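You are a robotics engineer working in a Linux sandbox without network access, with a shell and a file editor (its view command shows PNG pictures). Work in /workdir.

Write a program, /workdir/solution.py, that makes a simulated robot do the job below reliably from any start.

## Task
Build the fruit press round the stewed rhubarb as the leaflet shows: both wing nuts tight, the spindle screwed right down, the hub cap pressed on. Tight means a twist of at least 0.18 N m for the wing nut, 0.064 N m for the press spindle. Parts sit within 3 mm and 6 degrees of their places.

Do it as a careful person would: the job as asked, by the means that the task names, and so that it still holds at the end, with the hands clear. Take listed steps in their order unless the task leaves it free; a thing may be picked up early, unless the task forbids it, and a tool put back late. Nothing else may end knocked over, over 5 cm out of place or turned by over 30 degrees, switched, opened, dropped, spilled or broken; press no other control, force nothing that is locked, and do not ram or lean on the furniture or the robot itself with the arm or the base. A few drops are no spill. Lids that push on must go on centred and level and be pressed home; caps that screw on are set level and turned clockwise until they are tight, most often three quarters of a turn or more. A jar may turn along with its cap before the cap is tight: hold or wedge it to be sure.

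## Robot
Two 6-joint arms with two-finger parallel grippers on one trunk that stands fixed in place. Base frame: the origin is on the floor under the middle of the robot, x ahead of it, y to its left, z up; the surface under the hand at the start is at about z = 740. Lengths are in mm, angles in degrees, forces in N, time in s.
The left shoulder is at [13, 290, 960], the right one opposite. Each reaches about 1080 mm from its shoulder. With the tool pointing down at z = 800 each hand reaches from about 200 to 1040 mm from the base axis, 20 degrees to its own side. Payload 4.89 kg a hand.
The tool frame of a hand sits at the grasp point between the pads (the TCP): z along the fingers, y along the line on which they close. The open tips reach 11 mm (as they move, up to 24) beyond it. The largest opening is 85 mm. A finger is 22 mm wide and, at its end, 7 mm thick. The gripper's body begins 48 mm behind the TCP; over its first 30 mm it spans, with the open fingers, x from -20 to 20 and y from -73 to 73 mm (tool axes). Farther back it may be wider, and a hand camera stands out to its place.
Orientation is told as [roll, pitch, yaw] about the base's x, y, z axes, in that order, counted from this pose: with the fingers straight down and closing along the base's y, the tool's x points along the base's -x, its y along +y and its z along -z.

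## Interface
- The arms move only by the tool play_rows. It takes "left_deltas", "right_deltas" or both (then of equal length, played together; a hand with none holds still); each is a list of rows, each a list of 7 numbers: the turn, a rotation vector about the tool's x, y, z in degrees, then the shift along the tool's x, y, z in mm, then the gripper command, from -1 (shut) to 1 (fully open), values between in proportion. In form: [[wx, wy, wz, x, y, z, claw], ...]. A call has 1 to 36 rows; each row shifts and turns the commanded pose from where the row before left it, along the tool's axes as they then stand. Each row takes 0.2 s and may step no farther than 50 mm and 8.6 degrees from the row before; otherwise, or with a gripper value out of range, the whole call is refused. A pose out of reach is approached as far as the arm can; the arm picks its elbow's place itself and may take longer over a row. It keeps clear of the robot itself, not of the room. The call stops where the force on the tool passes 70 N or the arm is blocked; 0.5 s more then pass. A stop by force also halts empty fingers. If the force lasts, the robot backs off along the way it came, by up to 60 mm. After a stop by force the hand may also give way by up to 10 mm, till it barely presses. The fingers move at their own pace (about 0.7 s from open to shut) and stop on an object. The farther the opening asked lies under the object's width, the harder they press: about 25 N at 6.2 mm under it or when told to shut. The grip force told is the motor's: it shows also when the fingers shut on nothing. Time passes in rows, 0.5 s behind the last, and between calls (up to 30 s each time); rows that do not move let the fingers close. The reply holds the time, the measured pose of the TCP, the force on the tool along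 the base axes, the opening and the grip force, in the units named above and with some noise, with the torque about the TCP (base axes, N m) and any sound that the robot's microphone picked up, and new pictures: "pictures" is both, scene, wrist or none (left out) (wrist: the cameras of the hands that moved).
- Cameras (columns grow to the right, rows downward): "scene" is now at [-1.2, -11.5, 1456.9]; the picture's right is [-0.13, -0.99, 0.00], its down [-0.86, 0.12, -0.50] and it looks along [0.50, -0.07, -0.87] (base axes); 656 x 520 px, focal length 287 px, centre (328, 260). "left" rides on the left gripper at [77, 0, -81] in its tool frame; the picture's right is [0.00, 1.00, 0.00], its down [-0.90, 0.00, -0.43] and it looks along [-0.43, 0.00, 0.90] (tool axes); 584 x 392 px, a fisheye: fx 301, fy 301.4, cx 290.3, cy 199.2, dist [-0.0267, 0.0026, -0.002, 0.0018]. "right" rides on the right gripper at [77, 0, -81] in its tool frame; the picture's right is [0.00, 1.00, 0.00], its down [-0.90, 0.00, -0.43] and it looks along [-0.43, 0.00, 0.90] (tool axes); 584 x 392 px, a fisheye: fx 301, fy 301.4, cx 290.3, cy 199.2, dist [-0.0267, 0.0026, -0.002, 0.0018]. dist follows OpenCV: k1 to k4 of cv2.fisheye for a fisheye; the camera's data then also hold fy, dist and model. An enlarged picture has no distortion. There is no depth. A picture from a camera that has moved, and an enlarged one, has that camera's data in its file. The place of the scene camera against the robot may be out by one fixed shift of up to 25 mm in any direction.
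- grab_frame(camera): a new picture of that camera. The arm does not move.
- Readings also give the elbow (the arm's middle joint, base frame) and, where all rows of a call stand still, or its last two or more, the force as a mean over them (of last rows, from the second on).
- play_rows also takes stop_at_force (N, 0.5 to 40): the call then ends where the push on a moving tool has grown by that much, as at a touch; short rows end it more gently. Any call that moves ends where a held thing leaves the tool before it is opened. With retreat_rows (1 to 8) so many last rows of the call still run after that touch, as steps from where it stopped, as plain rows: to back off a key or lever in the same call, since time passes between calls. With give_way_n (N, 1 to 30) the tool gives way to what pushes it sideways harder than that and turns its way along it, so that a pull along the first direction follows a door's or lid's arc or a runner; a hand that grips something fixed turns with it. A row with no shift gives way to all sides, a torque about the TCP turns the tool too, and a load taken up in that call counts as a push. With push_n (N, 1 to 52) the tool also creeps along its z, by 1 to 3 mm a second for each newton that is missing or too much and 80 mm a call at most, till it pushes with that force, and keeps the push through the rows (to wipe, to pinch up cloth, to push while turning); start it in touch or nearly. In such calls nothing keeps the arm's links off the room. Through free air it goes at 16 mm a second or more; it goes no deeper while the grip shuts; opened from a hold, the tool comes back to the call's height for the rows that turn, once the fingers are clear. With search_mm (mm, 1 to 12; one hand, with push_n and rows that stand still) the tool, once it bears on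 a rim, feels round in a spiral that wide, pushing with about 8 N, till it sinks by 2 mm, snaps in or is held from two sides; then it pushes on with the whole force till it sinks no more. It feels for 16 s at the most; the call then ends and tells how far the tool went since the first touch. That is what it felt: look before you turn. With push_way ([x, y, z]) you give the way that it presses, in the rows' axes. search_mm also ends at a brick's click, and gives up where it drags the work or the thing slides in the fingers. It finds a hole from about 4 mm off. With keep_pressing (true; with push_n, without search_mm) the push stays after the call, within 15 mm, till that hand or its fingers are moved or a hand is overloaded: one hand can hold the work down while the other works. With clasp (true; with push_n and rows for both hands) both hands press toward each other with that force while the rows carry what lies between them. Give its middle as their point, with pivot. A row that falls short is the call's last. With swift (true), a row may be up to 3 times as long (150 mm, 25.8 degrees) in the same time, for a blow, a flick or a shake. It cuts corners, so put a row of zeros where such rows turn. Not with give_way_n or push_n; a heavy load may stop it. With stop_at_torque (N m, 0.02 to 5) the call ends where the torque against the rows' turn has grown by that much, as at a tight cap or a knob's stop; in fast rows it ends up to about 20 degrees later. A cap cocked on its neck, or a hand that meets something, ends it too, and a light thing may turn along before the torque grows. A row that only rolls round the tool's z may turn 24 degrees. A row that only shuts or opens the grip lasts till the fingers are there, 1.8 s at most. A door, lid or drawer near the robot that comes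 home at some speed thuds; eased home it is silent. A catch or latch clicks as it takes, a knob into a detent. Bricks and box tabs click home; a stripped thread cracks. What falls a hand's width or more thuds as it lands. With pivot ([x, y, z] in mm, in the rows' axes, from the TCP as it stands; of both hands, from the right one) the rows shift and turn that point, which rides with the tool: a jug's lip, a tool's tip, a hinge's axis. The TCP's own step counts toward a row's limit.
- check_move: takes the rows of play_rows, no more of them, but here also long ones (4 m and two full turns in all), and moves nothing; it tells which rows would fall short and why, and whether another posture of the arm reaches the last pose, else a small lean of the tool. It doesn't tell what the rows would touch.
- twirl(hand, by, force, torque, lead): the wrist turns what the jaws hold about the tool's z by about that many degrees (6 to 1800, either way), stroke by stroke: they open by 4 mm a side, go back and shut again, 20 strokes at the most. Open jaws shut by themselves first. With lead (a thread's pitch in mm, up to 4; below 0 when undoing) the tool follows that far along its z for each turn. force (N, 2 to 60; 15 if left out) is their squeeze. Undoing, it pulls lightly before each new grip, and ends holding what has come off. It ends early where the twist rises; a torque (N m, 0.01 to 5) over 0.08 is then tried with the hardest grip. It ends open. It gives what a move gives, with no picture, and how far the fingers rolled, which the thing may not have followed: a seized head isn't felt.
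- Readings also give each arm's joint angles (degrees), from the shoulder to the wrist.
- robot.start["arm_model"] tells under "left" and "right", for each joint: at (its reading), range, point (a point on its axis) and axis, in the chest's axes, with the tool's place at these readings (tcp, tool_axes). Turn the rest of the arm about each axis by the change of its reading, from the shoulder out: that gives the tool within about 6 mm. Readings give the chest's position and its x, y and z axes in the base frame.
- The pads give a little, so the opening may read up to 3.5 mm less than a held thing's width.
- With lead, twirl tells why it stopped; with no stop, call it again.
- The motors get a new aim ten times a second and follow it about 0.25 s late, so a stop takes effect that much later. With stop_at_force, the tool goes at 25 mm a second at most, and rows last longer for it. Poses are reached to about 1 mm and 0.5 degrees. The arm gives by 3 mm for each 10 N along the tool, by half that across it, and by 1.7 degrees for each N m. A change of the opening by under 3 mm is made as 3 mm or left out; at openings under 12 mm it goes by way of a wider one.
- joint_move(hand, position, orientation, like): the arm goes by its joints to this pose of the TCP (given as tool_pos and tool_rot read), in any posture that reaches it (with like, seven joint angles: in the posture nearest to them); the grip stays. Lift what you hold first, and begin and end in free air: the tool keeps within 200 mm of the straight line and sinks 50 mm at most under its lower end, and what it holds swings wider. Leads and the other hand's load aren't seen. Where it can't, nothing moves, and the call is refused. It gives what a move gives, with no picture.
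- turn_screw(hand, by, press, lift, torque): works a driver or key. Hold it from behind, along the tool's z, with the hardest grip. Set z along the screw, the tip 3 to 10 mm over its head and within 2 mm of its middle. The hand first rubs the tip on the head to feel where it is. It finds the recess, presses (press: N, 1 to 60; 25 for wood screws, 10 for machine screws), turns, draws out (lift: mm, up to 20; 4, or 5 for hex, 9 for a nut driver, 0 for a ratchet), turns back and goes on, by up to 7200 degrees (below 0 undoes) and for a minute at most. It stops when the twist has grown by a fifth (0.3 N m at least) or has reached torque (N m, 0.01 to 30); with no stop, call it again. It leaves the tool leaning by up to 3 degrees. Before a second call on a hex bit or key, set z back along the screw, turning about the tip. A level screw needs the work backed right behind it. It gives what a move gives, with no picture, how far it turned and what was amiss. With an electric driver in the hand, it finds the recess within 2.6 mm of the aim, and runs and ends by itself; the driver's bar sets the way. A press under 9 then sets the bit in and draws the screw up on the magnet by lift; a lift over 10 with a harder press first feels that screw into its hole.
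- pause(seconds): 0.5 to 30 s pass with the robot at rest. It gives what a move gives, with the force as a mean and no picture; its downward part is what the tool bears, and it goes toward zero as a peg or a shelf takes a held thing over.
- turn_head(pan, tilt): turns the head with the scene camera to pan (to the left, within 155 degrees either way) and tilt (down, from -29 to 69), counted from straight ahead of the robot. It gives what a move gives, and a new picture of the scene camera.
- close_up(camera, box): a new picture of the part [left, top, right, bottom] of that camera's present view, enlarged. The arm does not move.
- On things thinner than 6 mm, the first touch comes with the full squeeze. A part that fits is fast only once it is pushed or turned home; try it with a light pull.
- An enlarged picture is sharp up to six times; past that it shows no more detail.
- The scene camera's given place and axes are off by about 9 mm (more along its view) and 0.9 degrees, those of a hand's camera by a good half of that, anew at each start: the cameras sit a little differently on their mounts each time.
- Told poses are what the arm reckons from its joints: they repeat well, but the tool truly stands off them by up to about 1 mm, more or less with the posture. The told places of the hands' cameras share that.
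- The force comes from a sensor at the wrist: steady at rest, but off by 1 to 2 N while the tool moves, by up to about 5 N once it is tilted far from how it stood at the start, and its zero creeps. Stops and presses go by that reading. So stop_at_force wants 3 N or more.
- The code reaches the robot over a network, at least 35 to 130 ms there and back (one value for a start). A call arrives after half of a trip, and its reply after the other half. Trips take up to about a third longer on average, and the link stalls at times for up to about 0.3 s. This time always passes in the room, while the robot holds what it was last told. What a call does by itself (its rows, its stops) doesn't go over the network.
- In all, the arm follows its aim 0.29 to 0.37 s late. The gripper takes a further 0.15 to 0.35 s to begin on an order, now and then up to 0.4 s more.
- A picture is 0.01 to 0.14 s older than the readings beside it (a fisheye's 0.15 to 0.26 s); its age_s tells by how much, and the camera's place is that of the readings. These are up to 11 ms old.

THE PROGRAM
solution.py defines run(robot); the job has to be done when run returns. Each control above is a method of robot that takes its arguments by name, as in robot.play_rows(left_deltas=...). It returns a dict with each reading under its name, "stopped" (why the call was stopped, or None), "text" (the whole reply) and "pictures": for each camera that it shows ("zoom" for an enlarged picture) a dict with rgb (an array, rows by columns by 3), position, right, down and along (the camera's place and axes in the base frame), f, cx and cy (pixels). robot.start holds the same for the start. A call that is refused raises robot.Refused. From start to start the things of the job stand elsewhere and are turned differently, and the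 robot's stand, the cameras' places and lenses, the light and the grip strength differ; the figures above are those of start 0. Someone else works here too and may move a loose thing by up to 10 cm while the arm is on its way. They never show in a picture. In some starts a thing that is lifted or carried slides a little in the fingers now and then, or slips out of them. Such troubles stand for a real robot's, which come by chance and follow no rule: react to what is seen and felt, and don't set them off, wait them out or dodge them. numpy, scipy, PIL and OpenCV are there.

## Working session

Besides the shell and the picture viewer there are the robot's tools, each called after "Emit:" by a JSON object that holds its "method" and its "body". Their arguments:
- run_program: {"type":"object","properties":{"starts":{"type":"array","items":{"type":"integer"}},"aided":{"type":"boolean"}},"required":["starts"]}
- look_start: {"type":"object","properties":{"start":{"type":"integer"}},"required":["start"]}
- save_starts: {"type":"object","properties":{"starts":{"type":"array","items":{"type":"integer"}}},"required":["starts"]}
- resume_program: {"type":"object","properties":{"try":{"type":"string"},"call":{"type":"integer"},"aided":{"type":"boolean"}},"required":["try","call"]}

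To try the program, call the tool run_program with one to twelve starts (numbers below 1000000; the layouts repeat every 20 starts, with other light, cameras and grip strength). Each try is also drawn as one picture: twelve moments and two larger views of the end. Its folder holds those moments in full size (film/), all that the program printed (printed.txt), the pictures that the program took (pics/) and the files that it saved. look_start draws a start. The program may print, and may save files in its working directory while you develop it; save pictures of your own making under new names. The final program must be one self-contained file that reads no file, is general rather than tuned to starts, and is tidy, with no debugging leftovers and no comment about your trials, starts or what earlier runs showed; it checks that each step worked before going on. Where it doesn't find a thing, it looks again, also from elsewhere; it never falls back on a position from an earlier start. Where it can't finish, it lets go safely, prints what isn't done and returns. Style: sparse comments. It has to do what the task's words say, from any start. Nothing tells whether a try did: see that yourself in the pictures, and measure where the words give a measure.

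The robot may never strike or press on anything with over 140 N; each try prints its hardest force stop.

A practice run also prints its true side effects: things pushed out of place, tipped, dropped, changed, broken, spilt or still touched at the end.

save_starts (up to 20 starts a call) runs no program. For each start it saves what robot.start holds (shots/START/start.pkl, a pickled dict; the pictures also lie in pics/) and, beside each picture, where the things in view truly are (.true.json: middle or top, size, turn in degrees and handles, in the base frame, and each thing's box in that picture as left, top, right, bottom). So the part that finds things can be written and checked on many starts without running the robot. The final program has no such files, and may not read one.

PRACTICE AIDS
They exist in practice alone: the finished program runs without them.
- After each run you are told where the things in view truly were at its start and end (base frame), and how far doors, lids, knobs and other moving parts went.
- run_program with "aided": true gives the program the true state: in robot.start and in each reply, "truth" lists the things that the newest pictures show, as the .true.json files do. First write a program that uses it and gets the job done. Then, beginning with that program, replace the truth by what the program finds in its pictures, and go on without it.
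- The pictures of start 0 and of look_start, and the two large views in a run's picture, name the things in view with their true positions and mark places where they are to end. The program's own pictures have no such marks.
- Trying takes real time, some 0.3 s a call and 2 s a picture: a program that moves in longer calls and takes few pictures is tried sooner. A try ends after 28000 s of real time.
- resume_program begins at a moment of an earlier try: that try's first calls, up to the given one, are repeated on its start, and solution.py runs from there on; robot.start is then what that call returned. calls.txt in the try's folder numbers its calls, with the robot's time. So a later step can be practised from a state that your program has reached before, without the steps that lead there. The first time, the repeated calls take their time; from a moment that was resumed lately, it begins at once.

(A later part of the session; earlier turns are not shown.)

```bash
cd /workdir; cat > t_truth2.py <<'EOF'
import json,glob,collections
by=collections.defaultdict(list)
for s in range(20):
    th={}
    for c in ('scene','left','right'):
        for t in json.load(open(f'shots/{s}/pics/000_{c}.true.json'))['things']:
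            th[(t['name'],tuple(t['centre']))]=t
    for k,t in sorted(th.items()):
        by[t['name']].append((s,t))
for n,l in by.items():
    print(n,len(l), set(tuple(t['size']) for s,t in l))
    print('; '.join(f"{s}:{int(t['centre'][0])},{int(t['centre'][1])},{int(t['centre'][2])} y{int(t['yaw'])}"+(f" t{t['tilt']}" if t['tilt'] else '') for s,t in l))
EOF
python3 t_truth2.py
```

```text
cross beam 20 {(236.0, 34.0, 20.0)}
0:500,-60,759 y-90; 1:600,-60,759 y-90; 2:500,-10,759 y-90; 3:800,-60,759 y-90; 4:550,-60,759 y-90; 5:616,-44,759 y106; 6:650,40,759 y-90; 7:504,17,759 y-111; 8:600,-10,759 y-90; 9:500,-110,759 y-90; 10:550,-10,759 y-90; 11:500,-10,759 y-90; 12:500,-110,759 y-90; 13:597,19,759 y98; 14:550,-110,759 y-90; 15:509,-38,759 y89; 16:500,-60,759 y-90; 17:650,-60,759 y-90; 18:600,-10,759 y-90; 19:550,-60,759 y-90
half-round board 40 {(92.0, 45.0, 31.0)}
0:305,299,764 y0; 0:503,315,764 y-82; 1:388,302,764 y137; 1:603,314,764 y-177; 2:305,348,764 y0; 2:529,346,764 y-93; 3:605,299,764 y0; 3:711,316,764 y-108; 4:335,302,764 y-83; 4:521,323,764 y-2; 5:493,312,764 y93; 5:592,318,764 y-72; 6:455,398,764 y0; 6:585,398,764 y0; 7:382,362,764 y-142; 7:493,335,764 y118; 8:408,363,764 y-146; 8:621,337,764 y-22; 9:305,249,764 y0; 9:538,222,764 y-171; 10:344,346,764 y-24; 10:556,359,764 y20; 11:286,367,764 y-81; 11:435,348,764 y0; 12:313,257,764 y-171; 12:454,261,764 y35; 13:405,349,764 y0; 13:569,342,764 y38; 14:355,249,764 y0; 14:485,249,764 y0; 15:468,357,764 y-102; 15:577,344,764 y-19; 16:295,297,764 y-9; 16:495,288,764 y75; 17:455,299,764 y0; 17:599,315,764 y125; 18:407,366,764 y-121; 18:560,360,764 y-32; 19:355,298,764 y0; 19:556,279,764 y145
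hand wheel 20 {(89.0, 89.0, 24.0)}
0:485,-340,759 y-90; 1:585,-340,759 y-90; 2:485,-290,759 y-90; 3:811,-338,759 y-7; 4:535,-340,759 y-90; 5:585,-340,759 y-90; 6:635,-240,759 y-90; 7:514,-311,759 y-161; 8:585,-290,759 y-90; 9:485,-390,759 y-90; 10:535,-290,759 y-90; 11:485,-290,759 y-90; 12:485,-390,759 y-90; 13:585,-290,759 y-90; 14:535,-390,759 y-90; 15:535,-290,759 y-90; 16:485,-340,759 y-90; 17:427,-495,755 y-89 t8; 18:608,-284,759 y-168; 19:523,-338,759 y165
juice pan 20 {(148.0, 148.0, 24.0)}
0:315,165,761 y-90; 1:415,165,761 y-90; 2:300,209,761 y-173; 3:615,165,761 y-90; 4:365,165,761 y-90; 5:426,161,761 y100; 6:438,267,761 y-168; 7:303,216,761 y-172; 8:415,215,761 y-90; 9:315,115,761 y-90; 10:365,215,761 y-90; 11:315,215,761 y-90; 12:315,115,761 y-90; 13:382,209,761 y-85; 14:365,115,761 y-90; 15:335,232,761 y-177; 16:315,165,761 y-90; 17:465,165,761 y-90; 18:389,210,761 y169; 19:365,165,761 y-90
press basket 20 {(112.0, 109.0, 75.0)}
0:491,153,786 y-136; 1:580,165,786 y-90; 2:480,215,786 y-90; 3:780,165,786 y-90; 4:530,165,786 y-90; 5:580,165,786 y-90; 6:630,265,786 y-90; 7:480,215,786 y-90; 8:563,184,786 y-85; 9:480,115,786 y-90; 10:530,215,786 y-90; 11:480,215,786 y-90; 12:472,129,786 y-12; 13:580,215,786 y-90; 14:544,125,786 y20; 15:561,179,786 y-180; 16:480,165,786 y-90; 17:630,165,786 y-90; 18:583,197,786 y95; 19:530,165,786 y-90
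press spindle 20 {(30.0, 30.0, 96.0)}
0:452,-212,763 y49 t78; 1:557,-263,764 y94 t90; 2:490,-190,797 y-90; 3:750,-236,764 y57 t90; 4:534,-205,764 y-156 t90; 5:553,-224,764 y68 t90; 6:677,-150,764 y-32 t90; 7:482,-233,764 y-16 t90; 8:590,-190,797 y-90; 9:490,-290,797 y-90; 10:492,-179,764 y67 t90; 11:450,-205,764 y115 t90; 12:490,-290,797 y-90; 13:542,-206,764 y65 t90; 14:495,-307,764 y161 t90; 15:558,-103,764 y-105 t90; 16:452,-249,764 y100 t90; 17:650,-278,764 y26 t90; 18:600,-149,764 y7 t90; 19:566,-212,764 y68 t90
pressing block 40 {(20.0, 80.0, 20.0)}
0:226,-369,759 y177; 0:375,-501,755 y-51 t8; 1:369,-453,759 y172; 1:409,-294,759 y-103; 2:227,9,759 y3; 2:326,-281,759 y178; 3:528,-226,759 y101; 3:538,-328,759 y-67; 4:352,-243,759 y-48; 4:439,-492,750 y96 t90; 5:347,-233,759 y135; 5:358,-441,759 y4; 6:396,-152,759 y-91; 6:457,-225,759 y-144; 7:271,-419,759 y-90; 7:319,-232,759 y109; 8:399,-311,759 y82; 8:458,-432,757 y174 t10; 9:244,-276,759 y-59; 9:307,-390,759 y12; 10:309,-396,759 y167; 10:346,-314,759 y102; 11:221,-444,750 y-85 t90; 11:222,-176,759 y74; 12:241,-546,750 y83; 12:370,-554,755 y-36 t7; 13:326,-215,759 y-116; 13:600,-445,750 y80; 14:284,-276,759 y104; 14:386,-472,759 y103; 15:277,-183,759 y35; 15:292,-283,759 y-65; 16:224,-71,759 y175; 16:295,-290,759 y-90; 17:373,-236,759 y-29; 17:562,-500,750 y-103; 18:395,-240,759 y-90; 18:429,-181,759 y97; 19:297,-489,750 y75; 19:339,-272,759 y-178
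pressure pad 20 {(58.0, 58.0, 14.0)}
0:254,-248,756 y121; 1:411,-366,756 y-88; 2:367,-451,747 y0; 3:797,-502,747 y-65; 4:335,-357,756 y-90; 5:378,-329,756 y94; 6:413,-401,747 y126; 7:226,-256,756 y-155; 8:395,-413,756 y-18; 9:338,-550,747 y-71; 10:549,-393,756 y-47; 11:396,-432,753 y-25 t13; 12:285,-407,756 y-90; 13:414,-439,752 y34 t11; 14:335,-407,756 y-90; 15:493,-450,747 y145; 16:236,-454,756 y37; 17:381,-327,756 y114; 18:321,-372,756 y117; 19:289,-390,756 y-179
spacer collar 40 {(22.0, 21.0, 24.0)}
0:242,-468,761 y-32; 0:295,-430,761 y123; 1:455,-425,761 y-94; 1:541,-423,761 y47; 2:224,-323,761 y-37; 2:240,-373,761 y-123; 3:555,-493,752 y82; 3:614,-363,761 y-160; 4:293,-493,750 y3 t90; 4:353,-420,761 y118; 5:403,-497,750 y170 t90; 5:575,-450,761 y157; 6:380,-316,761 y-29; 6:637,-404,752 y168; 7:201,-138,750 y-90 t90; 7:357,-347,761 y92; 8:320,-447,750 y-3 t90; 8:353,-178,761 y-48; 9:227,-483,761 y172; 9:417,-461,761 y167; 10:320,-224,761 y-55; 10:365,-445,750 y2 t90; 11:234,-386,761 y-122; 11:328,-409,761 y-115; 12:298,-463,761 y-118; 12:519,-548,752 y-94; 13:333,-339,761 y58; 13:480,-309,761 y-69; 14:278,-413,761 y154; 14:299,-498,761 y136; 15:301,-379,761 y95; 15:490,-181,761 y-179; 16:326,-366,761 y72; 16:489,-490,750 y-3 t90; 17:465,-284,761 y-163; 17:641,-380,761 y98; 18:353,-451,752 y105; 18:470,-451,752 y19; 19:371,-457,761 y59; 19:495,-425,761 y3
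thick washer 40 {(24.0, 23.0, 3.0)}
0:395,-290,758 y-90; 0:395,-230,758 y-90; 1:495,-290,758 y-90; 1:495,-230,758 y-90; 2:395,-240,758 y-90; 2:395,-180,758 y-90; 3:695,-290,758 y-90; 3:695,-230,758 y-90; 4:445,-290,758 y-90; 4:445,-230,758 y-90; 5:495,-290,758 y-90; 5:495,-230,758 y-90; 6:545,-190,758 y-90; 6:545,-130,758 y-90; 7:395,-240,758 y-90; 7:395,-180,758 y-90; 8:495,-240,758 y-90; 8:495,-180,758 y-90; 9:395,-340,758 y-90; 9:395,-280,758 y-90; 10:445,-240,758 y-90; 10:445,-180,758 y-90; 11:395,-240,758 y-90; 11:395,-180,758 y-90; 12:395,-340,758 y-90; 12:395,-280,758 y-90; 13:495,-240,758 y-90; 13:495,-180,758 y-90; 14:445,-340,758 y-90; 14:445,-280,758 y-90; 15:445,-240,758 y-90; 15:445,-180,758 y-90; 16:395,-290,758 y-90; 16:395,-230,758 y-90; 17:545,-290,758 y-90; 17:545,-230,758 y-90; 18:495,-240,758 y-90; 18:495,-180,758 y-90; 19:445,-290,758 y-90; 19:445,-230,758 y-90
wing nut 40 {(42.0, 17.0, 22.0)}
0:361,-373,757 y-136 t90; 0:400,-425,760 y-90; 1:452,-485,748 y21 t123; 1:507,-366,757 y-44 t90; 2:279,-248,757 y-12 t90; 2:292,-431,748 y78 t91; 3:621,-433,757 y-80 t90; 3:625,-284,757 y-127 t90; 4:474,-415,757 y162 t90; 4:516,-491,748 y-163 t90; 5:456,-346,757 y146 t90; 5:478,-443,757 y-155 t90; 6:533,-397,748 y-114 t90; 6:543,-277,757 y2 t90; 7:341,-444,748 y-90 t90; 7:409,-323,757 y-42 t90; 8:486,-290,757 y8 t90; 8:550,-443,748 y-109 t90; 9:370,-405,760 y-90; 9:461,-547,748 y85 t90; 10:417,-425,748 y155 t88; 10:445,-297,757 y-157 t90; 11:289,-414,757 y-74 t90; 11:393,-301,757 y83 t90; 12:356,-474,757 y-13 t90; 12:375,-398,757 y56 t90; 13:387,-327,757 y125 t90; 13:493,-365,757 y-107 t90; 14:381,-533,749 y18 t131; 14:442,-414,757 y59 t90; 15:412,-261,757 y-91 t90; 15:463,-363,757 y-121 t90; 16:369,-492,748 y-173 t90; 16:400,-393,757 y18 t90; 17:508,-339,757 y-76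 t90; 17:591,-316,757 y87 t90; 18:455,-284,757 y42 t90; 18:527,-402,757 y-31 t90; 19:431,-382,757 y-153 t90; 19:452,-485,748 y32 t90
```

View /workdir/pics/ov0.png

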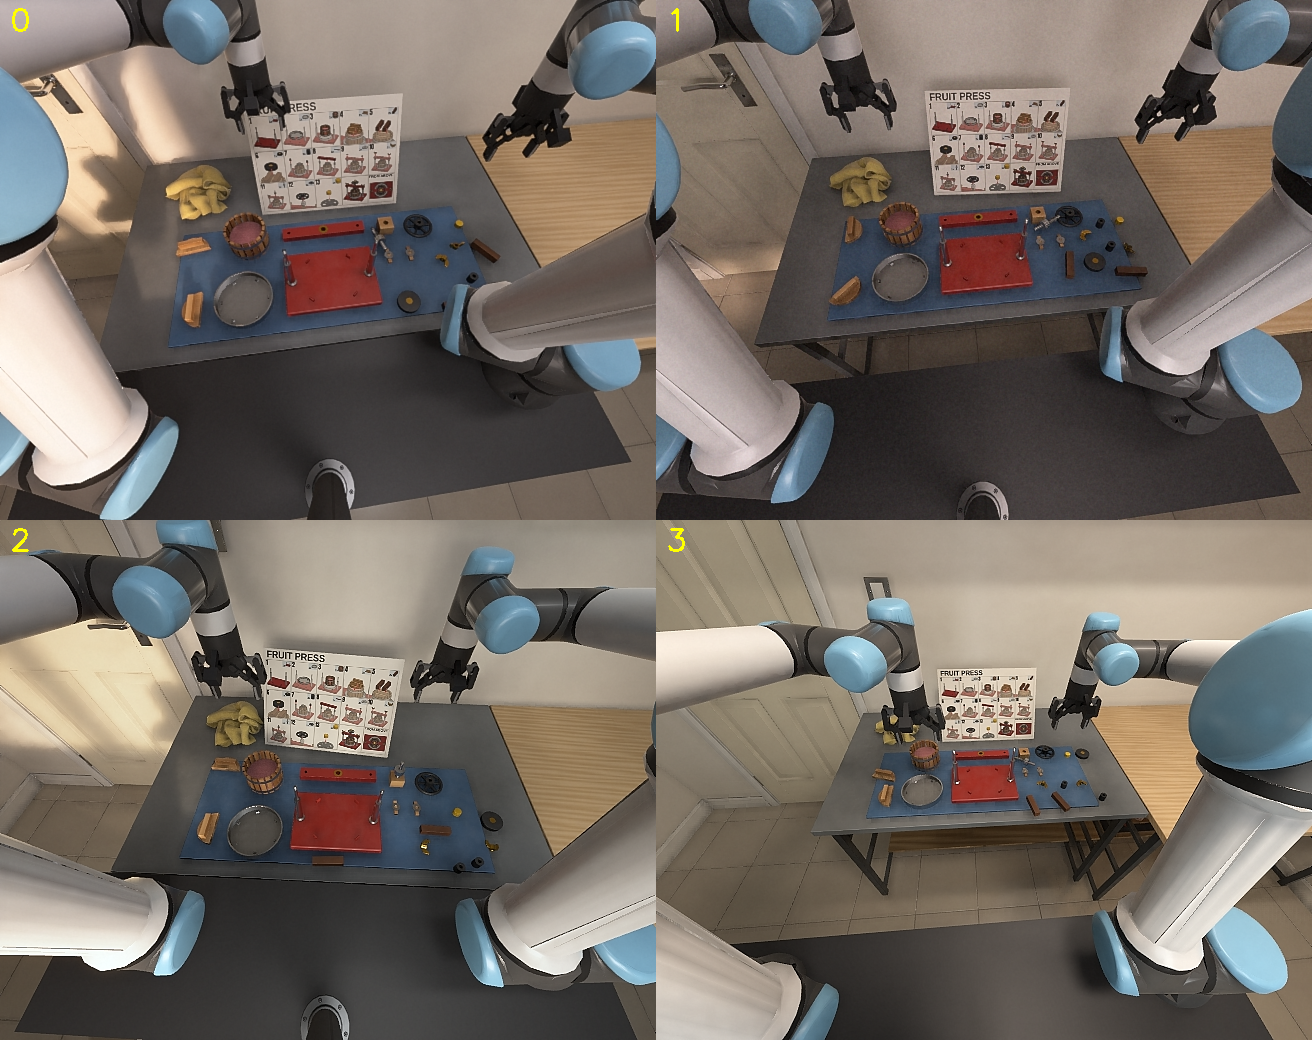

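View /workdir/pics/ov4.png

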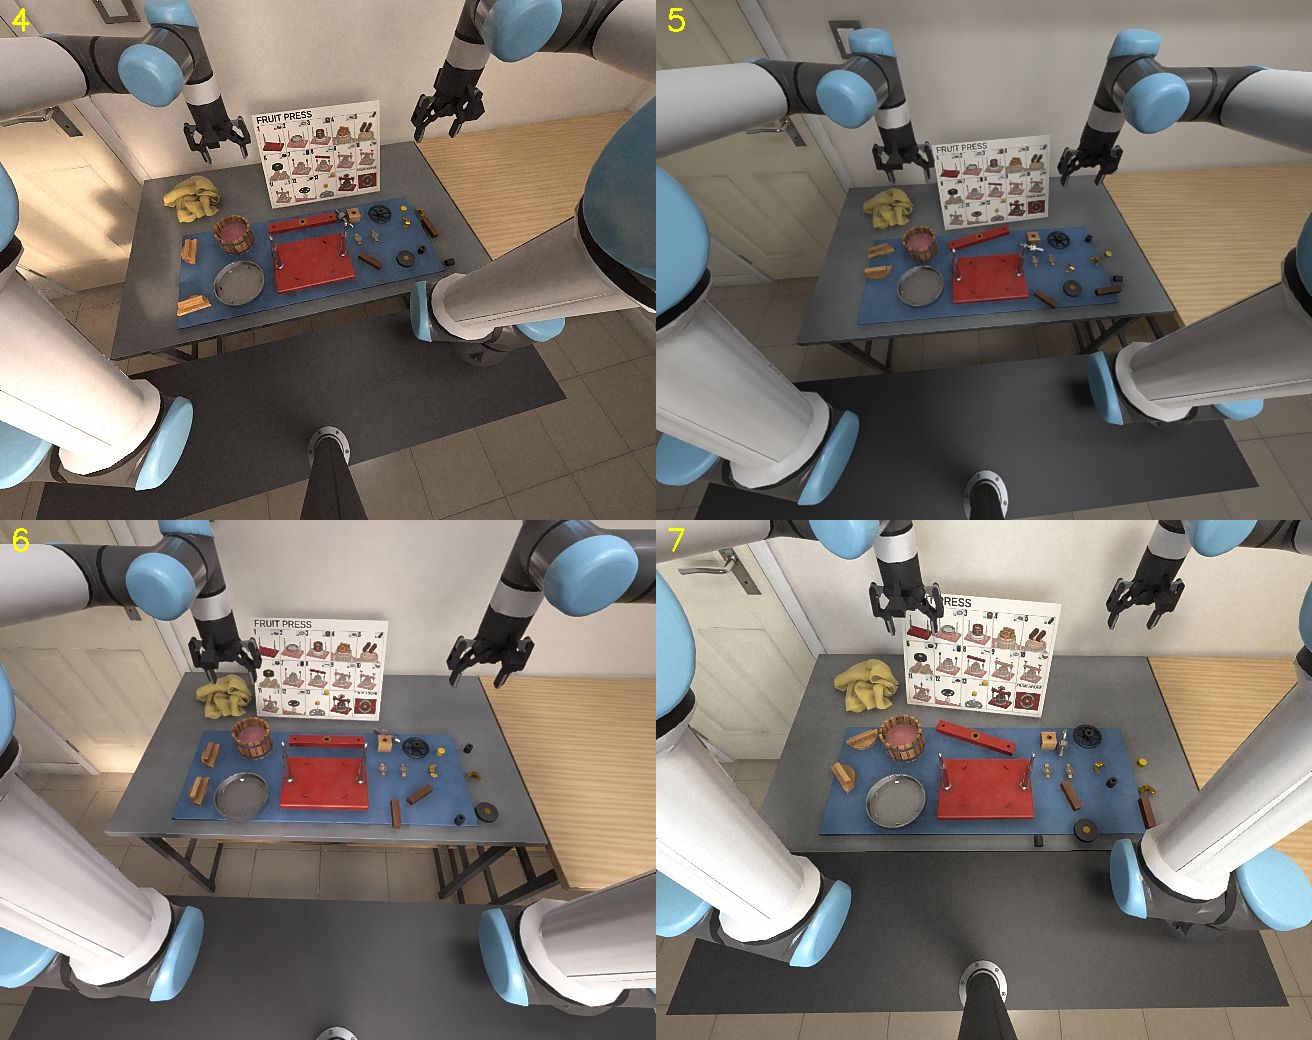

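```bash
cd /workdir; cat > solution.py <<'EOF'
import numpy as np, pickle
def run(robot):
    # leaflet panels
    robot.play_rows(left_deltas=[[0,0,0,30,40,0,1]]*6)
    xs=np.linspace(250,402,6)
    for row,(y0,y1) in enumerate([(108,155),(143,188),(172,217)]):
        for c in range(5):
            cx=(xs[c]+xs[c+1])/2+row*2
            cy=(y0+y1)/2+(2-c)*2
            robot.close_up(camera='scene', box=[cx-27,cy-22,cx+27,cy+22])
EOF
```

```text
(no output)
```

Emit:
{"method": "run_program", "body": {"starts": [0]}}

```text
start 0: the program ran to its end; ended at 4 s after 16 calls; force stops 0; side effects: none; picture: runs/003_start0/film.png
truly, at the start (base frame, mm): juice pan middle [315.0, 165.0, 761.0], turned -90.0 degrees; press basket middle [491.0, 153.0, 786.0], turned -136.0 degrees; half-round board middle [305.0, 299.0, 764.0], turned 0.0 degrees; pressing block middle [375.0, -501.0, 755.0], turned -51.0 degrees; spacer collar middle [242.0, -468.0, 761.0], turned -32.0 degrees; thick washer middle [395.0, -230.0, 758.0], turned -90.0 degrees; half-round board middle [503.0, 315.0, 764.0], turned -82.0 degrees; pressing block middle [226.0, -369.0, 759.0], turned 177.0 degrees; spacer collar middle [295.0, -430.0, 761.0], turned 123.0 degrees; thick washer middle [395.0, -290.0, 758.0], turned -90.0 degrees; pressure pad middle [254.0, -248.0, 756.0], turned 121.0 degrees; cross beam middle [500.0, -60.0, 759.0], turned -90.0 degrees; hand wheel middle [485.0, -340.0, 759.0], turned -90.0 degrees; wing nut middle [361.0, -373.0, 757.0], turned -136.0 degrees; wing nut middle [400.0, -425.0, 760.0], turned -90.0 degrees; press spindle middle [452.0, -212.0, 763.0], turned 49.0 degrees
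truly, at the end (base frame, mm): juice pan middle [315.0, 165.0, 761.0], turned -90.0 degrees; press basket middle [491.0, 153.0, 786.0], turned -136.0 degrees; half-round board middle [305.0, 299.0, 764.0], turned 0.0 degrees; pressing block middle [375.0, -501.0, 755.0], turned -51.0 degrees; spacer collar middle [242.0, -468.0, 761.0], turned -32.0 degrees; thick washer middle [395.0, -230.0, 758.0], turned -90.0 degrees; half-round board middle [503.0, 315.0, 764.0], turned -82.0 degrees; pressing block middle [226.0, -369.0, 759.0], turned 177.0 degrees; spacer collar middle [295.0, -430.0, 761.0], turned 123.0 degrees; thick washer middle [395.0, -290.0, 758.0], turned -90.0 degrees; pressure pad middle [254.0, -248.0, 756.0], turned 121.0 degrees; cross beam middle [500.0, -60.0, 759.0], turned -90.0 degrees; hand wheel middle [485.0, -340.0, 759.0], turned -90.0 degrees; wing nut middle [361.0, -373.0, 757.0], turned -136.0 degrees; wing nut middle [400.0, -425.0, 760.0], turned -90.0 degrees; press spindle middle [452.0, -212.0, 763.0], turned 49.0 degrees
```

```bash
cd /workdir; cat > mont.py <<'EOF'
import sys,cv2,numpy as np,glob
# usage: mont.py out cols width files...
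out=sys.argv[1]; cols=int(sys.argv[2]); w=int(sys.argv[3]); fs=sys.argv[4:]
ims=[]
for f in fs:
    im=cv2.imread(f); im=cv2.resize(im,(w,int(im.shape[0]*w/im.shape[1])),interpolation=cv2.INTER_AREA if w<im.shape[1] else cv2.INTER_CUBIC)
    cv2.putText(im,f.split('/')[-1][:-4],(4,14),0,0.45,(0,255,255),1); ims.append(im)
h=max(i.shape[0] for i in ims)
ims=[np.pad(i,((0,h-i.shape[0]),(0,0),(0,0))) for i in ims]
while len(ims)%cols: ims.append(np.zeros_like(ims[0]))
cv2.imwrite(out,np.vstack([np.hstack(ims[i:i+cols]) for i in range(0,len(ims),cols)]))
EOF
ls runs/003_start0/pics/*zoom.png | wc -l
python3 mont.py pics/a.png 3 500 $(ls runs/003_start0/pics/*zoom.png | sed -n '2,7p')
python3 mont.py pics/b.png 3 500 $(ls runs/003_start0/pics/*zoom.png | sed -n '8,9p;11,15p' | sed -n '1p;3,7p')
```

```text
15
```

View /workdir/pics/a.png

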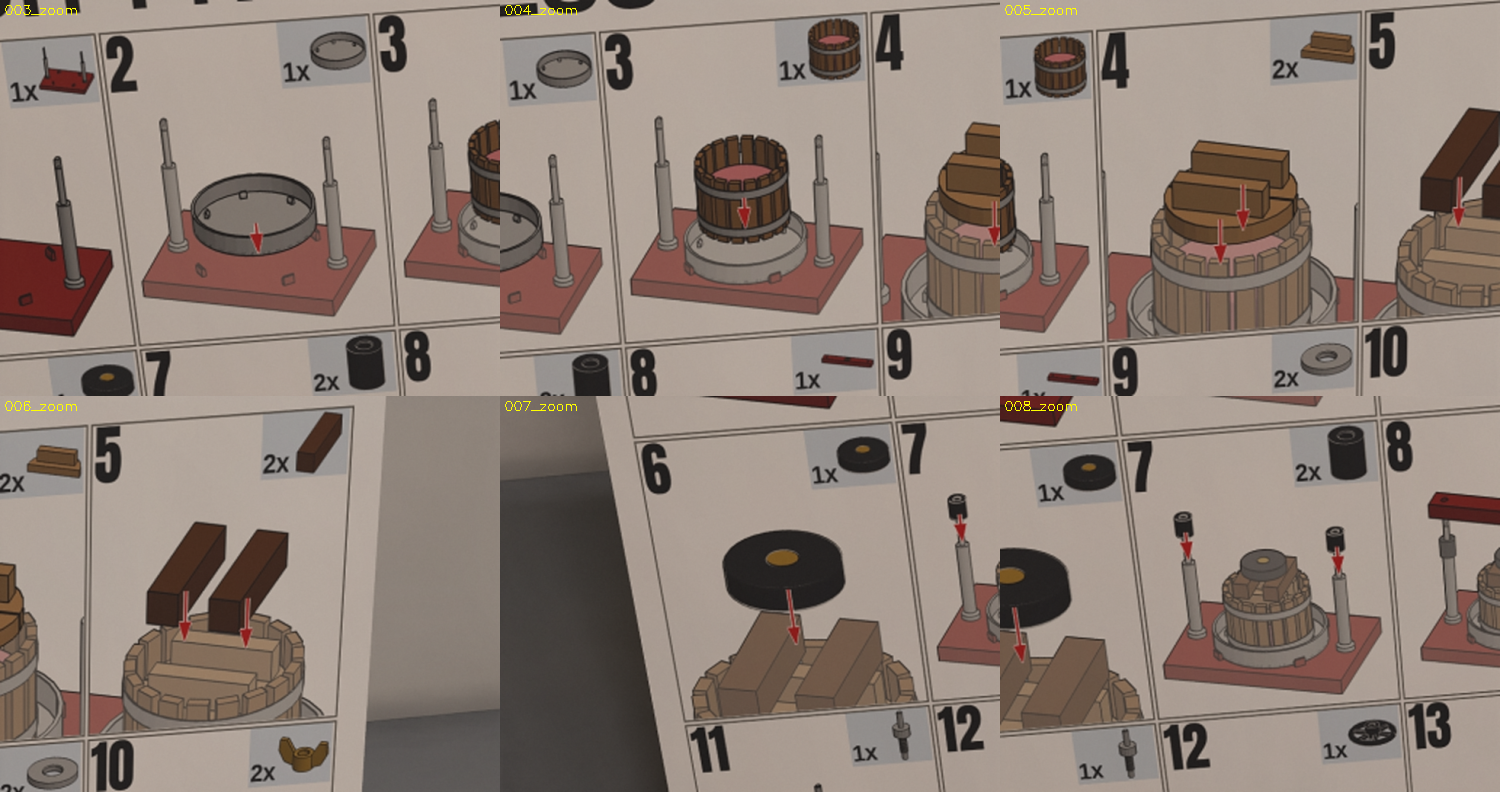

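View /workdir/pics/b.png

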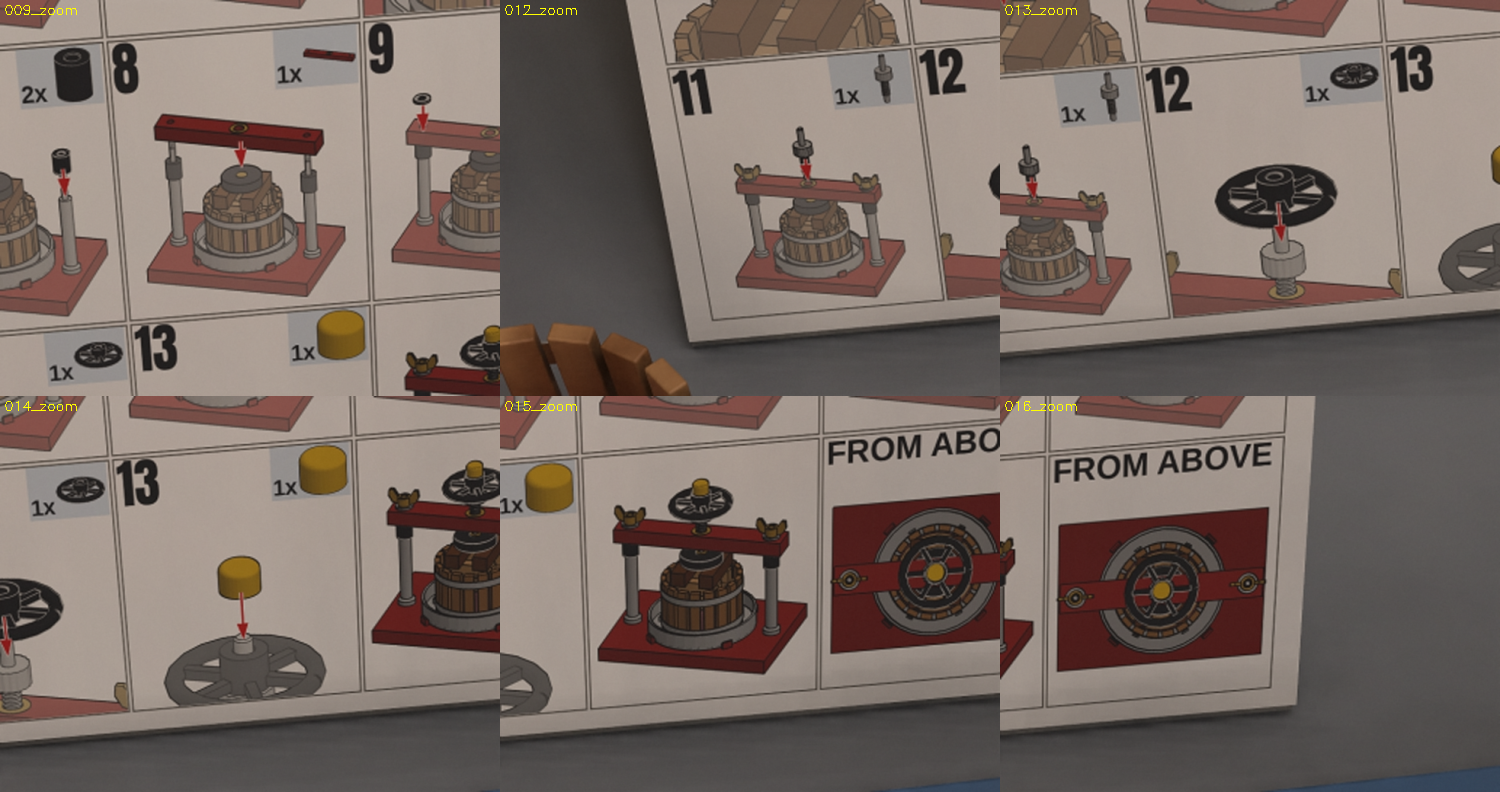

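```bash
cd /workdir; mkdir -p src
cat > src/explib.py <<'EOF'
import numpy as np, pickle, time
from scipy.spatial.transform import Rotation as Rot
R0=np.diag([-1.,1,-1])
def rpy2R(r): return Rot.from_euler('xyz',r,degrees=True).as_matrix()@R0
def Rz(a): return Rot.from_euler('z',a,degrees=True).as_matrix()
def Ry(a): return Rot.from_euler('y',a,degrees=True).as_matrix()
def Rx(a): return Rot.from_euler('x',a,degrees=True).as_matrix()
class X:
    def __init__(s,robot):
        s.r=robot; s.last=robot.start; s.g={'left':1,'right':1}; s.n=0; s.log=[]
    def pose(s,h): return np.array(s.last[h+'_tool_pos']), rpy2R(s.last[h+'_tool_rot'])
    def show(s,h,tag=''):
        r=s.last
        print(tag,r['time'],r[h+'_tool_pos'],r[h+'_tool_rot'],'F',r[h+'_ft_force'],'T',r[h+'_torque'],'gap',r[h+'_finger_gap'],r[h+'_gripper_force'],r['stopped'])
    def move(s,h,p,R=None,g=None,step=40,ang=8,**kw):
        p0,Ra=s.pose(h); p=np.array(p,float)
        if R is None: R=Ra
        if g is not None: s.g[h]=g
        rv=Rot.from_matrix(Ra.T@R).as_rotvec(degrees=True)
        n=int(max(1,np.ceil(np.linalg.norm(p-p0)/step),np.ceil(np.linalg.norm(rv)/ang)))
        rows=[]
        for i in range(n):
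            Ri=Ra@Rot.from_rotvec(rv*i/n,degrees=True).as_matrix()
            rows.append(list(rv/n)+list(Ri.T@(p-p0)/n)+[s.g[h]])
        for k in range(0,n,36):
            s.last=s.r.play_rows(**{h+'_deltas':[[float(x) for x in r] for r in rows[k:k+36]]},**kw)
        return s.last
    def grip(s,h,mm):
        s.g[h]=max(-1,min(1,mm/42.5-1))
        s.last=s.r.play_rows(**{h+'_deltas':[[0,0,0,0,0,0,s.g[h]]]}); return s.last
    def pic(s,h):
        r=s.r.grab_frame(camera=h); return r['pictures'][h]
    def zoom(s,h,cam,P,size):
        d=np.array(P,float)-cam['position']; v=np.array([d@cam['right'],d@cam['down'],d@cam['along']])
        th=np.arctan2(np.hypot(v[0],v[1]),v[2]); u=cam['f']*th*v[:2]/max(1e-9,np.hypot(v[0],v[1]))+[cam['cx'],cam['cy']]
        w=size/np.linalg.norm(d)*cam['f']/2
        r=s.r.close_up(camera=h,box=[float(u[0]-w*1.49),float(u[1]-w),float(u[0]+w*1.49),float(u[1]+w)])
        return r['pictures']['zoom']
    def lookat(s,h,P,dist,R):
        along=R@np.array([-0.4307,0,0.9024]); c=np.array(P,float)-along*dist
        return s.move(h,c-R@np.array([77,0,-81.]),R)
EOF
cat src/explib.py > solution.py; cat >> solution.py <<'EOF'
def run(robot):
    x=X(robot); t0=time.time()
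    h='right'
    x.last=robot.play_rows(right_deltas=[[0,0,20,0,40,0,1]]); x.show(h,'turn+shift')
    print(x.last['text'])
    x.last=robot.pause(seconds=1); x.show(h)
    top=Ry(25.5)@R0
    for P,d in [([452,-212,763],230),([400,-425,760],200),([361,-373,757],200),([485,-340,759],200),([295,-430,761],200),([487,-440,760],200),([395,-290,758],200)]:
        x.lookat(h,P,d,top); x.show(h)
        c=x.pic(h); z=x.zoom(h,c,P,100 if P[0] in(452,485) else 45)
        print({k:v for k,v in c.items() if k!='rgb'}); print({k:v for k,v in z.items() if k!='rgb'},z['rgb'].shape, time.time()-t0)
EOF
```

```text
(no output)
```

Emit:
{"method": "run_program", "body": {"starts": [0]}}

```text
start 0: the program crashed; ended at 0 s after 1 calls; force stops 0; side effects: none; picture: runs/004_start0/film.png
truly, at the start (base frame, mm): juice pan middle [315.0, 165.0, 761.0], turned -90.0 degrees; press basket middle [491.0, 153.0, 786.0], turned -136.0 degrees; half-round board middle [305.0, 299.0, 764.0], turned 0.0 degrees; pressing block middle [375.0, -501.0, 755.0], turned -51.0 degrees; spacer collar middle [242.0, -468.0, 761.0], turned -32.0 degrees; thick washer middle [395.0, -230.0, 758.0], turned -90.0 degrees; half-round board middle [503.0, 315.0, 764.0], turned -82.0 degrees; pressing block middle [226.0, -369.0, 759.0], turned 177.0 degrees; spacer collar middle [295.0, -430.0, 761.0], turned 123.0 degrees; thick washer middle [395.0, -290.0, 758.0], turned -90.0 degrees; pressure pad middle [254.0, -248.0, 756.0], turned 121.0 degrees; cross beam middle [500.0, -60.0, 759.0], turned -90.0 degrees; hand wheel middle [485.0, -340.0, 759.0], turned -90.0 degrees; wing nut middle [361.0, -373.0, 757.0], turned -136.0 degrees; wing nut middle [400.0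, -425.0, 760.0], turned -90.0 degrees; press spindle middle [452.0, -212.0, 763.0], turned 49.0 degrees
truly, at the end (base frame, mm): juice pan middle [315.0, 165.0, 761.0], turned -90.0 degrees; press basket middle [491.0, 153.0, 786.0], turned -136.0 degrees; half-round board middle [305.0, 299.0, 764.0], turned 0.0 degrees; pressing block middle [375.0, -501.0, 755.0], turned -51.0 degrees; spacer collar middle [242.0, -468.0, 761.0], turned -32.0 degrees; thick washer middle [395.0, -230.0, 758.0], turned -90.0 degrees; half-round board middle [503.0, 315.0, 764.0], turned -82.0 degrees; pressing block middle [226.0, -369.0, 759.0], turned 177.0 degrees; spacer collar middle [295.0, -430.0, 761.0], turned 123.0 degrees; thick washer middle [395.0, -290.0, 758.0], turned -90.0 degrees; pressure pad middle [254.0, -248.0, 756.0], turned 121.0 degrees; cross beam middle [500.0, -60.0, 759.0], turned -90.0 degrees; hand wheel middle [485.0, -340.0, 759.0], turned -90.0 degrees; wing nut middle [361.0, -373.0, 757.0], turned -136.0 degrees; wing nut middle [400.0, -425.0, 760.0], turned -90.0 degrees; press spindle middle [452.0, -212.0, 763.0], turned 49.0 degrees
Traceback (most recent call last):
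  File "solution.py", line 45, in run
    x.last=robot.play_rows(right_deltas=[[0,0,20,0,40,0,1]]); x.show(h,'turn+shift')
           ~~~~~~~~~~~~~~~^^^^^^^^^^^^^^^^^^^^^^^^^^^^^^^^^^
Refused: row 1 steps farther than a row can; nothing moved
```

```bash
cd /workdir; sed -i 's/\[\[0,0,20,0,40,0,1\]\]/[[0,0,8,0,45,0,1]]/' solution.py
```

```text
(no output)
```

Emit:
{"method": "run_program", "body": {"starts": [0]}}

```text
start 0: the program ran to its end; ended at 18 s after 23 calls; force stops 0; side effects: none; picture: runs/005_start0/film.png
truly, at the start (base frame, mm): juice pan middle [315.0, 165.0, 761.0], turned -90.0 degrees; press basket middle [491.0, 153.0, 786.0], turned -136.0 degrees; half-round board middle [305.0, 299.0, 764.0], turned 0.0 degrees; pressing block middle [375.0, -501.0, 755.0], turned -51.0 degrees; spacer collar middle [242.0, -468.0, 761.0], turned -32.0 degrees; thick washer middle [395.0, -230.0, 758.0], turned -90.0 degrees; half-round board middle [503.0, 315.0, 764.0], turned -82.0 degrees; pressing block middle [226.0, -369.0, 759.0], turned 177.0 degrees; spacer collar middle [295.0, -430.0, 761.0], turned 123.0 degrees; thick washer middle [395.0, -290.0, 758.0], turned -90.0 degrees; pressure pad middle [254.0, -248.0, 756.0], turned 121.0 degrees; cross beam middle [500.0, -60.0, 759.0], turned -90.0 degrees; hand wheel middle [485.0, -340.0, 759.0], turned -90.0 degrees; wing nut middle [361.0, -373.0, 757.0], turned -136.0 degrees; wing nut middle [400.0, -425.0, 760.0], turned -90.0 degrees; press spindle middle [452.0, -212.0, 763.0], turned 49.0 degrees
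truly, at the end (base frame, mm): juice pan middle [315.0, 165.0, 761.0], turned -90.0 degrees; press basket middle [491.0, 153.0, 786.0], turned -136.0 degrees; half-round board middle [305.0, 299.0, 764.0], turned 0.0 degrees; pressing block middle [375.0, -501.0, 755.0], turned -51.0 degrees; spacer collar middle [242.0, -468.0, 761.0], turned -32.0 degrees; thick washer middle [395.0, -230.0, 758.0], turned -90.0 degrees; half-round board middle [503.0, 315.0, 764.0], turned -82.0 degrees; pressing block middle [226.0, -369.0, 759.0], turned 177.0 degrees; spacer collar middle [295.0, -430.0, 761.0], turned 123.0 degrees; thick washer middle [395.0, -290.0, 758.0], turned -90.0 degrees; pressure pad middle [254.0, -248.0, 756.0], turned 121.0 degrees; cross beam middle [500.0, -60.0, 759.0], turned -90.0 degrees; hand wheel middle [485.0, -340.0, 759.0], turned -90.0 degrees; wing nut middle [361.0, -373.0, 757.0], turned -136.0 degrees; wing nut middle [400.0, -425.0, 760.0], turned -90.0 degrees; press spindle middle [452.0, -212.0, 763.0], turned 49.0 degrees
0037, -1.    ]), 'f': 301.0, 'cx': 290.3, 'cy': 199.2, 'fy': 301.4, 'dist': array([-0.0267,  0.0026, -0.002 ,  0.0018]), 'model': 'fisheye', 'age_s': 0.186}
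{'position': array([ 487. , -340.4,  958.5]), 'right': array([0.0019, 1.    , 0.0041]), 'down': array([ 1.    , -0.0019, -0.0034]), 'along': array([-0.0033,  0.0041, -1.    ]), 'f': 723.0, 'cx': 293.8, 'cy': 297.8, 'age_s': 0.169} (584, 584, 3) 11.708009481430054
 13.3 [329.5, -429.9, 853.5] [0.4, 25.0, 0.0] F [-0.7, 0.9, -0.6] T [-0.13, -0.05, 0.03] gap 85.3 0.1 None
{'position': array([ 295.6, -429.8,  959.4]), 'right': array([0.0028, 1.    , 0.0041]), 'down': array([ 1.    , -0.0028,  0.0071]), 'along': array([ 0.0071,  0.0041, -1.    ]), 'f': 301.0, 'cx': 290.3, 'cy': 199.2, 'fy': 301.4, 'dist': array([-0.0267,  0.0026, -0.002 ,  0.0018]), 'model': 'fisheye', 'age_s': 0.176}
{'position': array([ 296. , -429.9,  959.3]), 'right': array([0.0025, 1.    , 0.0037]), 'down': array([ 1.    , -0.0025,  0.0058]), 'along': array([ 0.0058,  0.0036, -1.    ]), 'f': 1702.0, 'cx': 300.9, 'cy': 309.7, 'age_s': 0.159} (584, 584, 3) 14.006716012954712
 15.3 [522.0, -439.6, 854.0] [-0.4, 25.6, -0.3] F [-0.9, 1.5, -0.8] T [-0.22, -0.07, 0.1] gap 85.3 0.1 None
{'position': array([ 488.5, -438.8,  959.6]), 'right': array([ 0.0016,  1.    , -0.0066]), 'down': array([ 1.0e+00, -1.6e-03,  6.0e-04]), 'along': array([ 6.0e-04, -6.6e-03, -1.0e+00]), 'f': 301.0, 'cx': 290.3, 'cy': 199.2, 'fy': 301.4, 'dist': array([-0.0267,  0.0026, -0.002 ,  0.0018]), 'model': 'fisheye', 'age_s': 0.183}
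{'position': array([ 488.6, -438.6,  959.7]), 'right': array([ 0.0019,  1.    , -0.0066]), 'down': array([ 1.    , -0.0019,  0.0015]), 'along': array([ 0.0015, -0.0066, -1.    ]), 'f': 1710.9, 'cx': 291.0, 'cy': 306.3, 'age_s': 0.186} (584, 584, 3) 16.42418122291565
 17.5 [428.5, -290.4, 851.0] [-0.6, 25.4, 0.2] F [-0.4, 1.0, -0.5] T [-0.11, -0.04, 0.07] gap 85.3 0.0 None
{'position': array([ 395.1, -289.8,  957.1]), 'right': array([-0.0074,  0.9999, -0.0075]), 'down': array([1.    , 0.0074, 0.0019]), 'along': array([ 0.0019, -0.0075, -1.    ]), 'f': 301.0, 'cx': 290.3, 'cy': 199.2, 'fy': 301.4, 'dist': array([-0.0267,  0.0026, -0.002 ,  0.0018]), 'model': 'fisheye', 'age_s': 0.173}
{'position': array([ 395.2, -290. ,  957.1]), 'right': array([-0.007 ,  1.    , -0.0067]), 'down': array([1.    , 0.007 , 0.0014]), 'along': array([ 0.0014, -0.0067, -1.    ]), 'f': 1710.9, 'cx': 280.4, 'cy': 296.0, 'age_s': 0.17} (584, 584, 3) 18.815226316452026
```

```bash
cd /workdir; d=$(ls -d runs/* | tail -1); head -c 2500 $d/printed.txt; ls $d/pics; python3 mont.py pics/a.png 3 520 $(ls $d/pics/*zoom.png | head -6)
```

```text
turn+shift 1.5 [474.0, -428.9, 1008.4] [-0.1, 0.0, -8.0] F [0.5, 0.3, 0.0] T [-0.06, 0.05, 0.0] gap 85.3 0.2 None
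time: 1.5
left_tool_pos: [643.4, 64.3, 1010.1]
left_tool_rot: [0.0, 0.0, 0.0]
left_ft_force: [0.8, -0.1, 0.1]
left_torque: [0.01, 0.13, 0.01]
left_finger_gap: 85.3
left_gripper_force: 0.1
left_joint angles: [20.1, 26.3, 0.0, 76.8, 103.1, 90.0, 20.1]
left_elbow: [233.9, 349.0, 1341.0]
right_tool_pos: [474.0, -428.9, 1008.4]
right_tool_rot: [-0.1, 0.0, -8.0]
right_ft_force: [0.5, 0.3, 0.0]
right_torque: [-0.06, 0.05, 0.0]
right_finger_gap: 85.3
right_gripper_force: 0.2
right_joint angles: [-20.1, -10.7, 0.0, 119.6, 109.0, 90.1, -12.1]
right_elbow: [-12.1, -386.2, 1378.1]
right joints allow a turn about the tool's z of: [180.0, -160.0]
chest position: [-0.1, -0.1, 960.1]
chest axes: [[1.0, 0.0, 0.0], [0.0, 1.0, 0.0], [0.0, 0.0, 1.0]]
head pan, tilt: [-7.7, 60.0]
 3.1 [474.0, -428.9, 1008.4] [-0.1, 0.0, -8.0] F [0.3, 0.2, 0.0] T [-0.04, 0.03, 0.0] gap 85.3 0.0 None
 5.4 [487.1, -211.3, 887.1] [0.3, 25.5, 0.0] F [-0.8, 1.2, -0.7] T [-0.16, -0.08, 0.08] gap 85.3 0.0 None
{'position': array([ 454. , -211.3,  993.1]), 'right': array([0.002 , 1.    , 0.0027]), 'down': array([ 1.e+00, -2.e-03,  4.e-04]), 'along': array([ 4.0e-04,  2.7e-03, -1.0e+00]), 'f': 301.0, 'cx': 290.3, 'cy': 199.2, 'fy': 301.4, 'dist': array([-0.0267,  0.0026, -0.002 ,  0.0018]), 'model': 'fisheye', 'age_s': 0.186}
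{'position': array([ 454.4, -211.1,  992.9]), 'right': array([0.0018, 1.    , 0.0018]), 'down': array([ 1.0e+00, -1.8e-03, -4.0e-04]), 'along': array([-4.0e-04,  1.8e-03, -1.0e+00]), 'f': 851.0, 'cx': 297.5, 'cy': 300.2, 'age_s': 0.159} (584, 584, 3) 4.852787733078003
 7.8 [435.3, -425.6, 854.2] [0.3, 25.5, 0.0] F [-0.9, 1.0, -0.1] T [-0.14, -0.14, 0.06] gap 85.3 0.2 None
{'position': array([ 401.4, -425.2,  960.3]), 'right': array([-3.e-03,  1.e+00,  7.e-04]), 'down': array([ 1.    ,  0.003 , -0.0013]), 'along': array([-1.3e-03,  7.0e-04, -1.0e+00]), 'f': 301.0, 'cx': 290.3, 'cy': 199.2, 'fy': 301.4, 'dist': array([-0.0267,  0.0026, -0.002 ,  0.0018]), 'model': 'fisheye', 'age_s': 0.186}
{'position': array([ 401.8, -425.5,  960.2]), 'right': array([-4.e-03,  1.e+00, -3.e-04]), 'down': array([ 1.    ,  0.004 , -0.0012]), 'along': array([-1.2e-03, -3.0e-04, -1.0e+00]), 'f': 1717.7, 'cx': 291.4, 'cy': 301.8, 'age_s': 0.159} (584, 584, 3) 7.476216793060303
 9.2 [395.1, -372.5, 850.8] [-0.7, 25.6, 0.0] F [-0.4, 1.2, -0.8] T [-0.15, -0.02, 0.08] gap 85.3 0.1 None
{'position'000_left.json
000_left.png
000_right.json
000_right.png
000_scene.json
000_scene.png
005_right.json
005_right.png
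006_zoom.json
006_zoom.png
008_right.json
008_right.png
009_zoom.json
009_zoom.png
011_right.json
011_right.png
012_zoom.json
012_zoom.png
015_right.json
015_right.png
016_zoom.json
016_zoom.png
018_right.json
018_right.png
019_zoom.json
019_zoom.png
021_right.json
021_right.png
022_zoom.json
022_zoom.png
025_right.json
025_right.png
026_zoom.json
026_zoom.png
```

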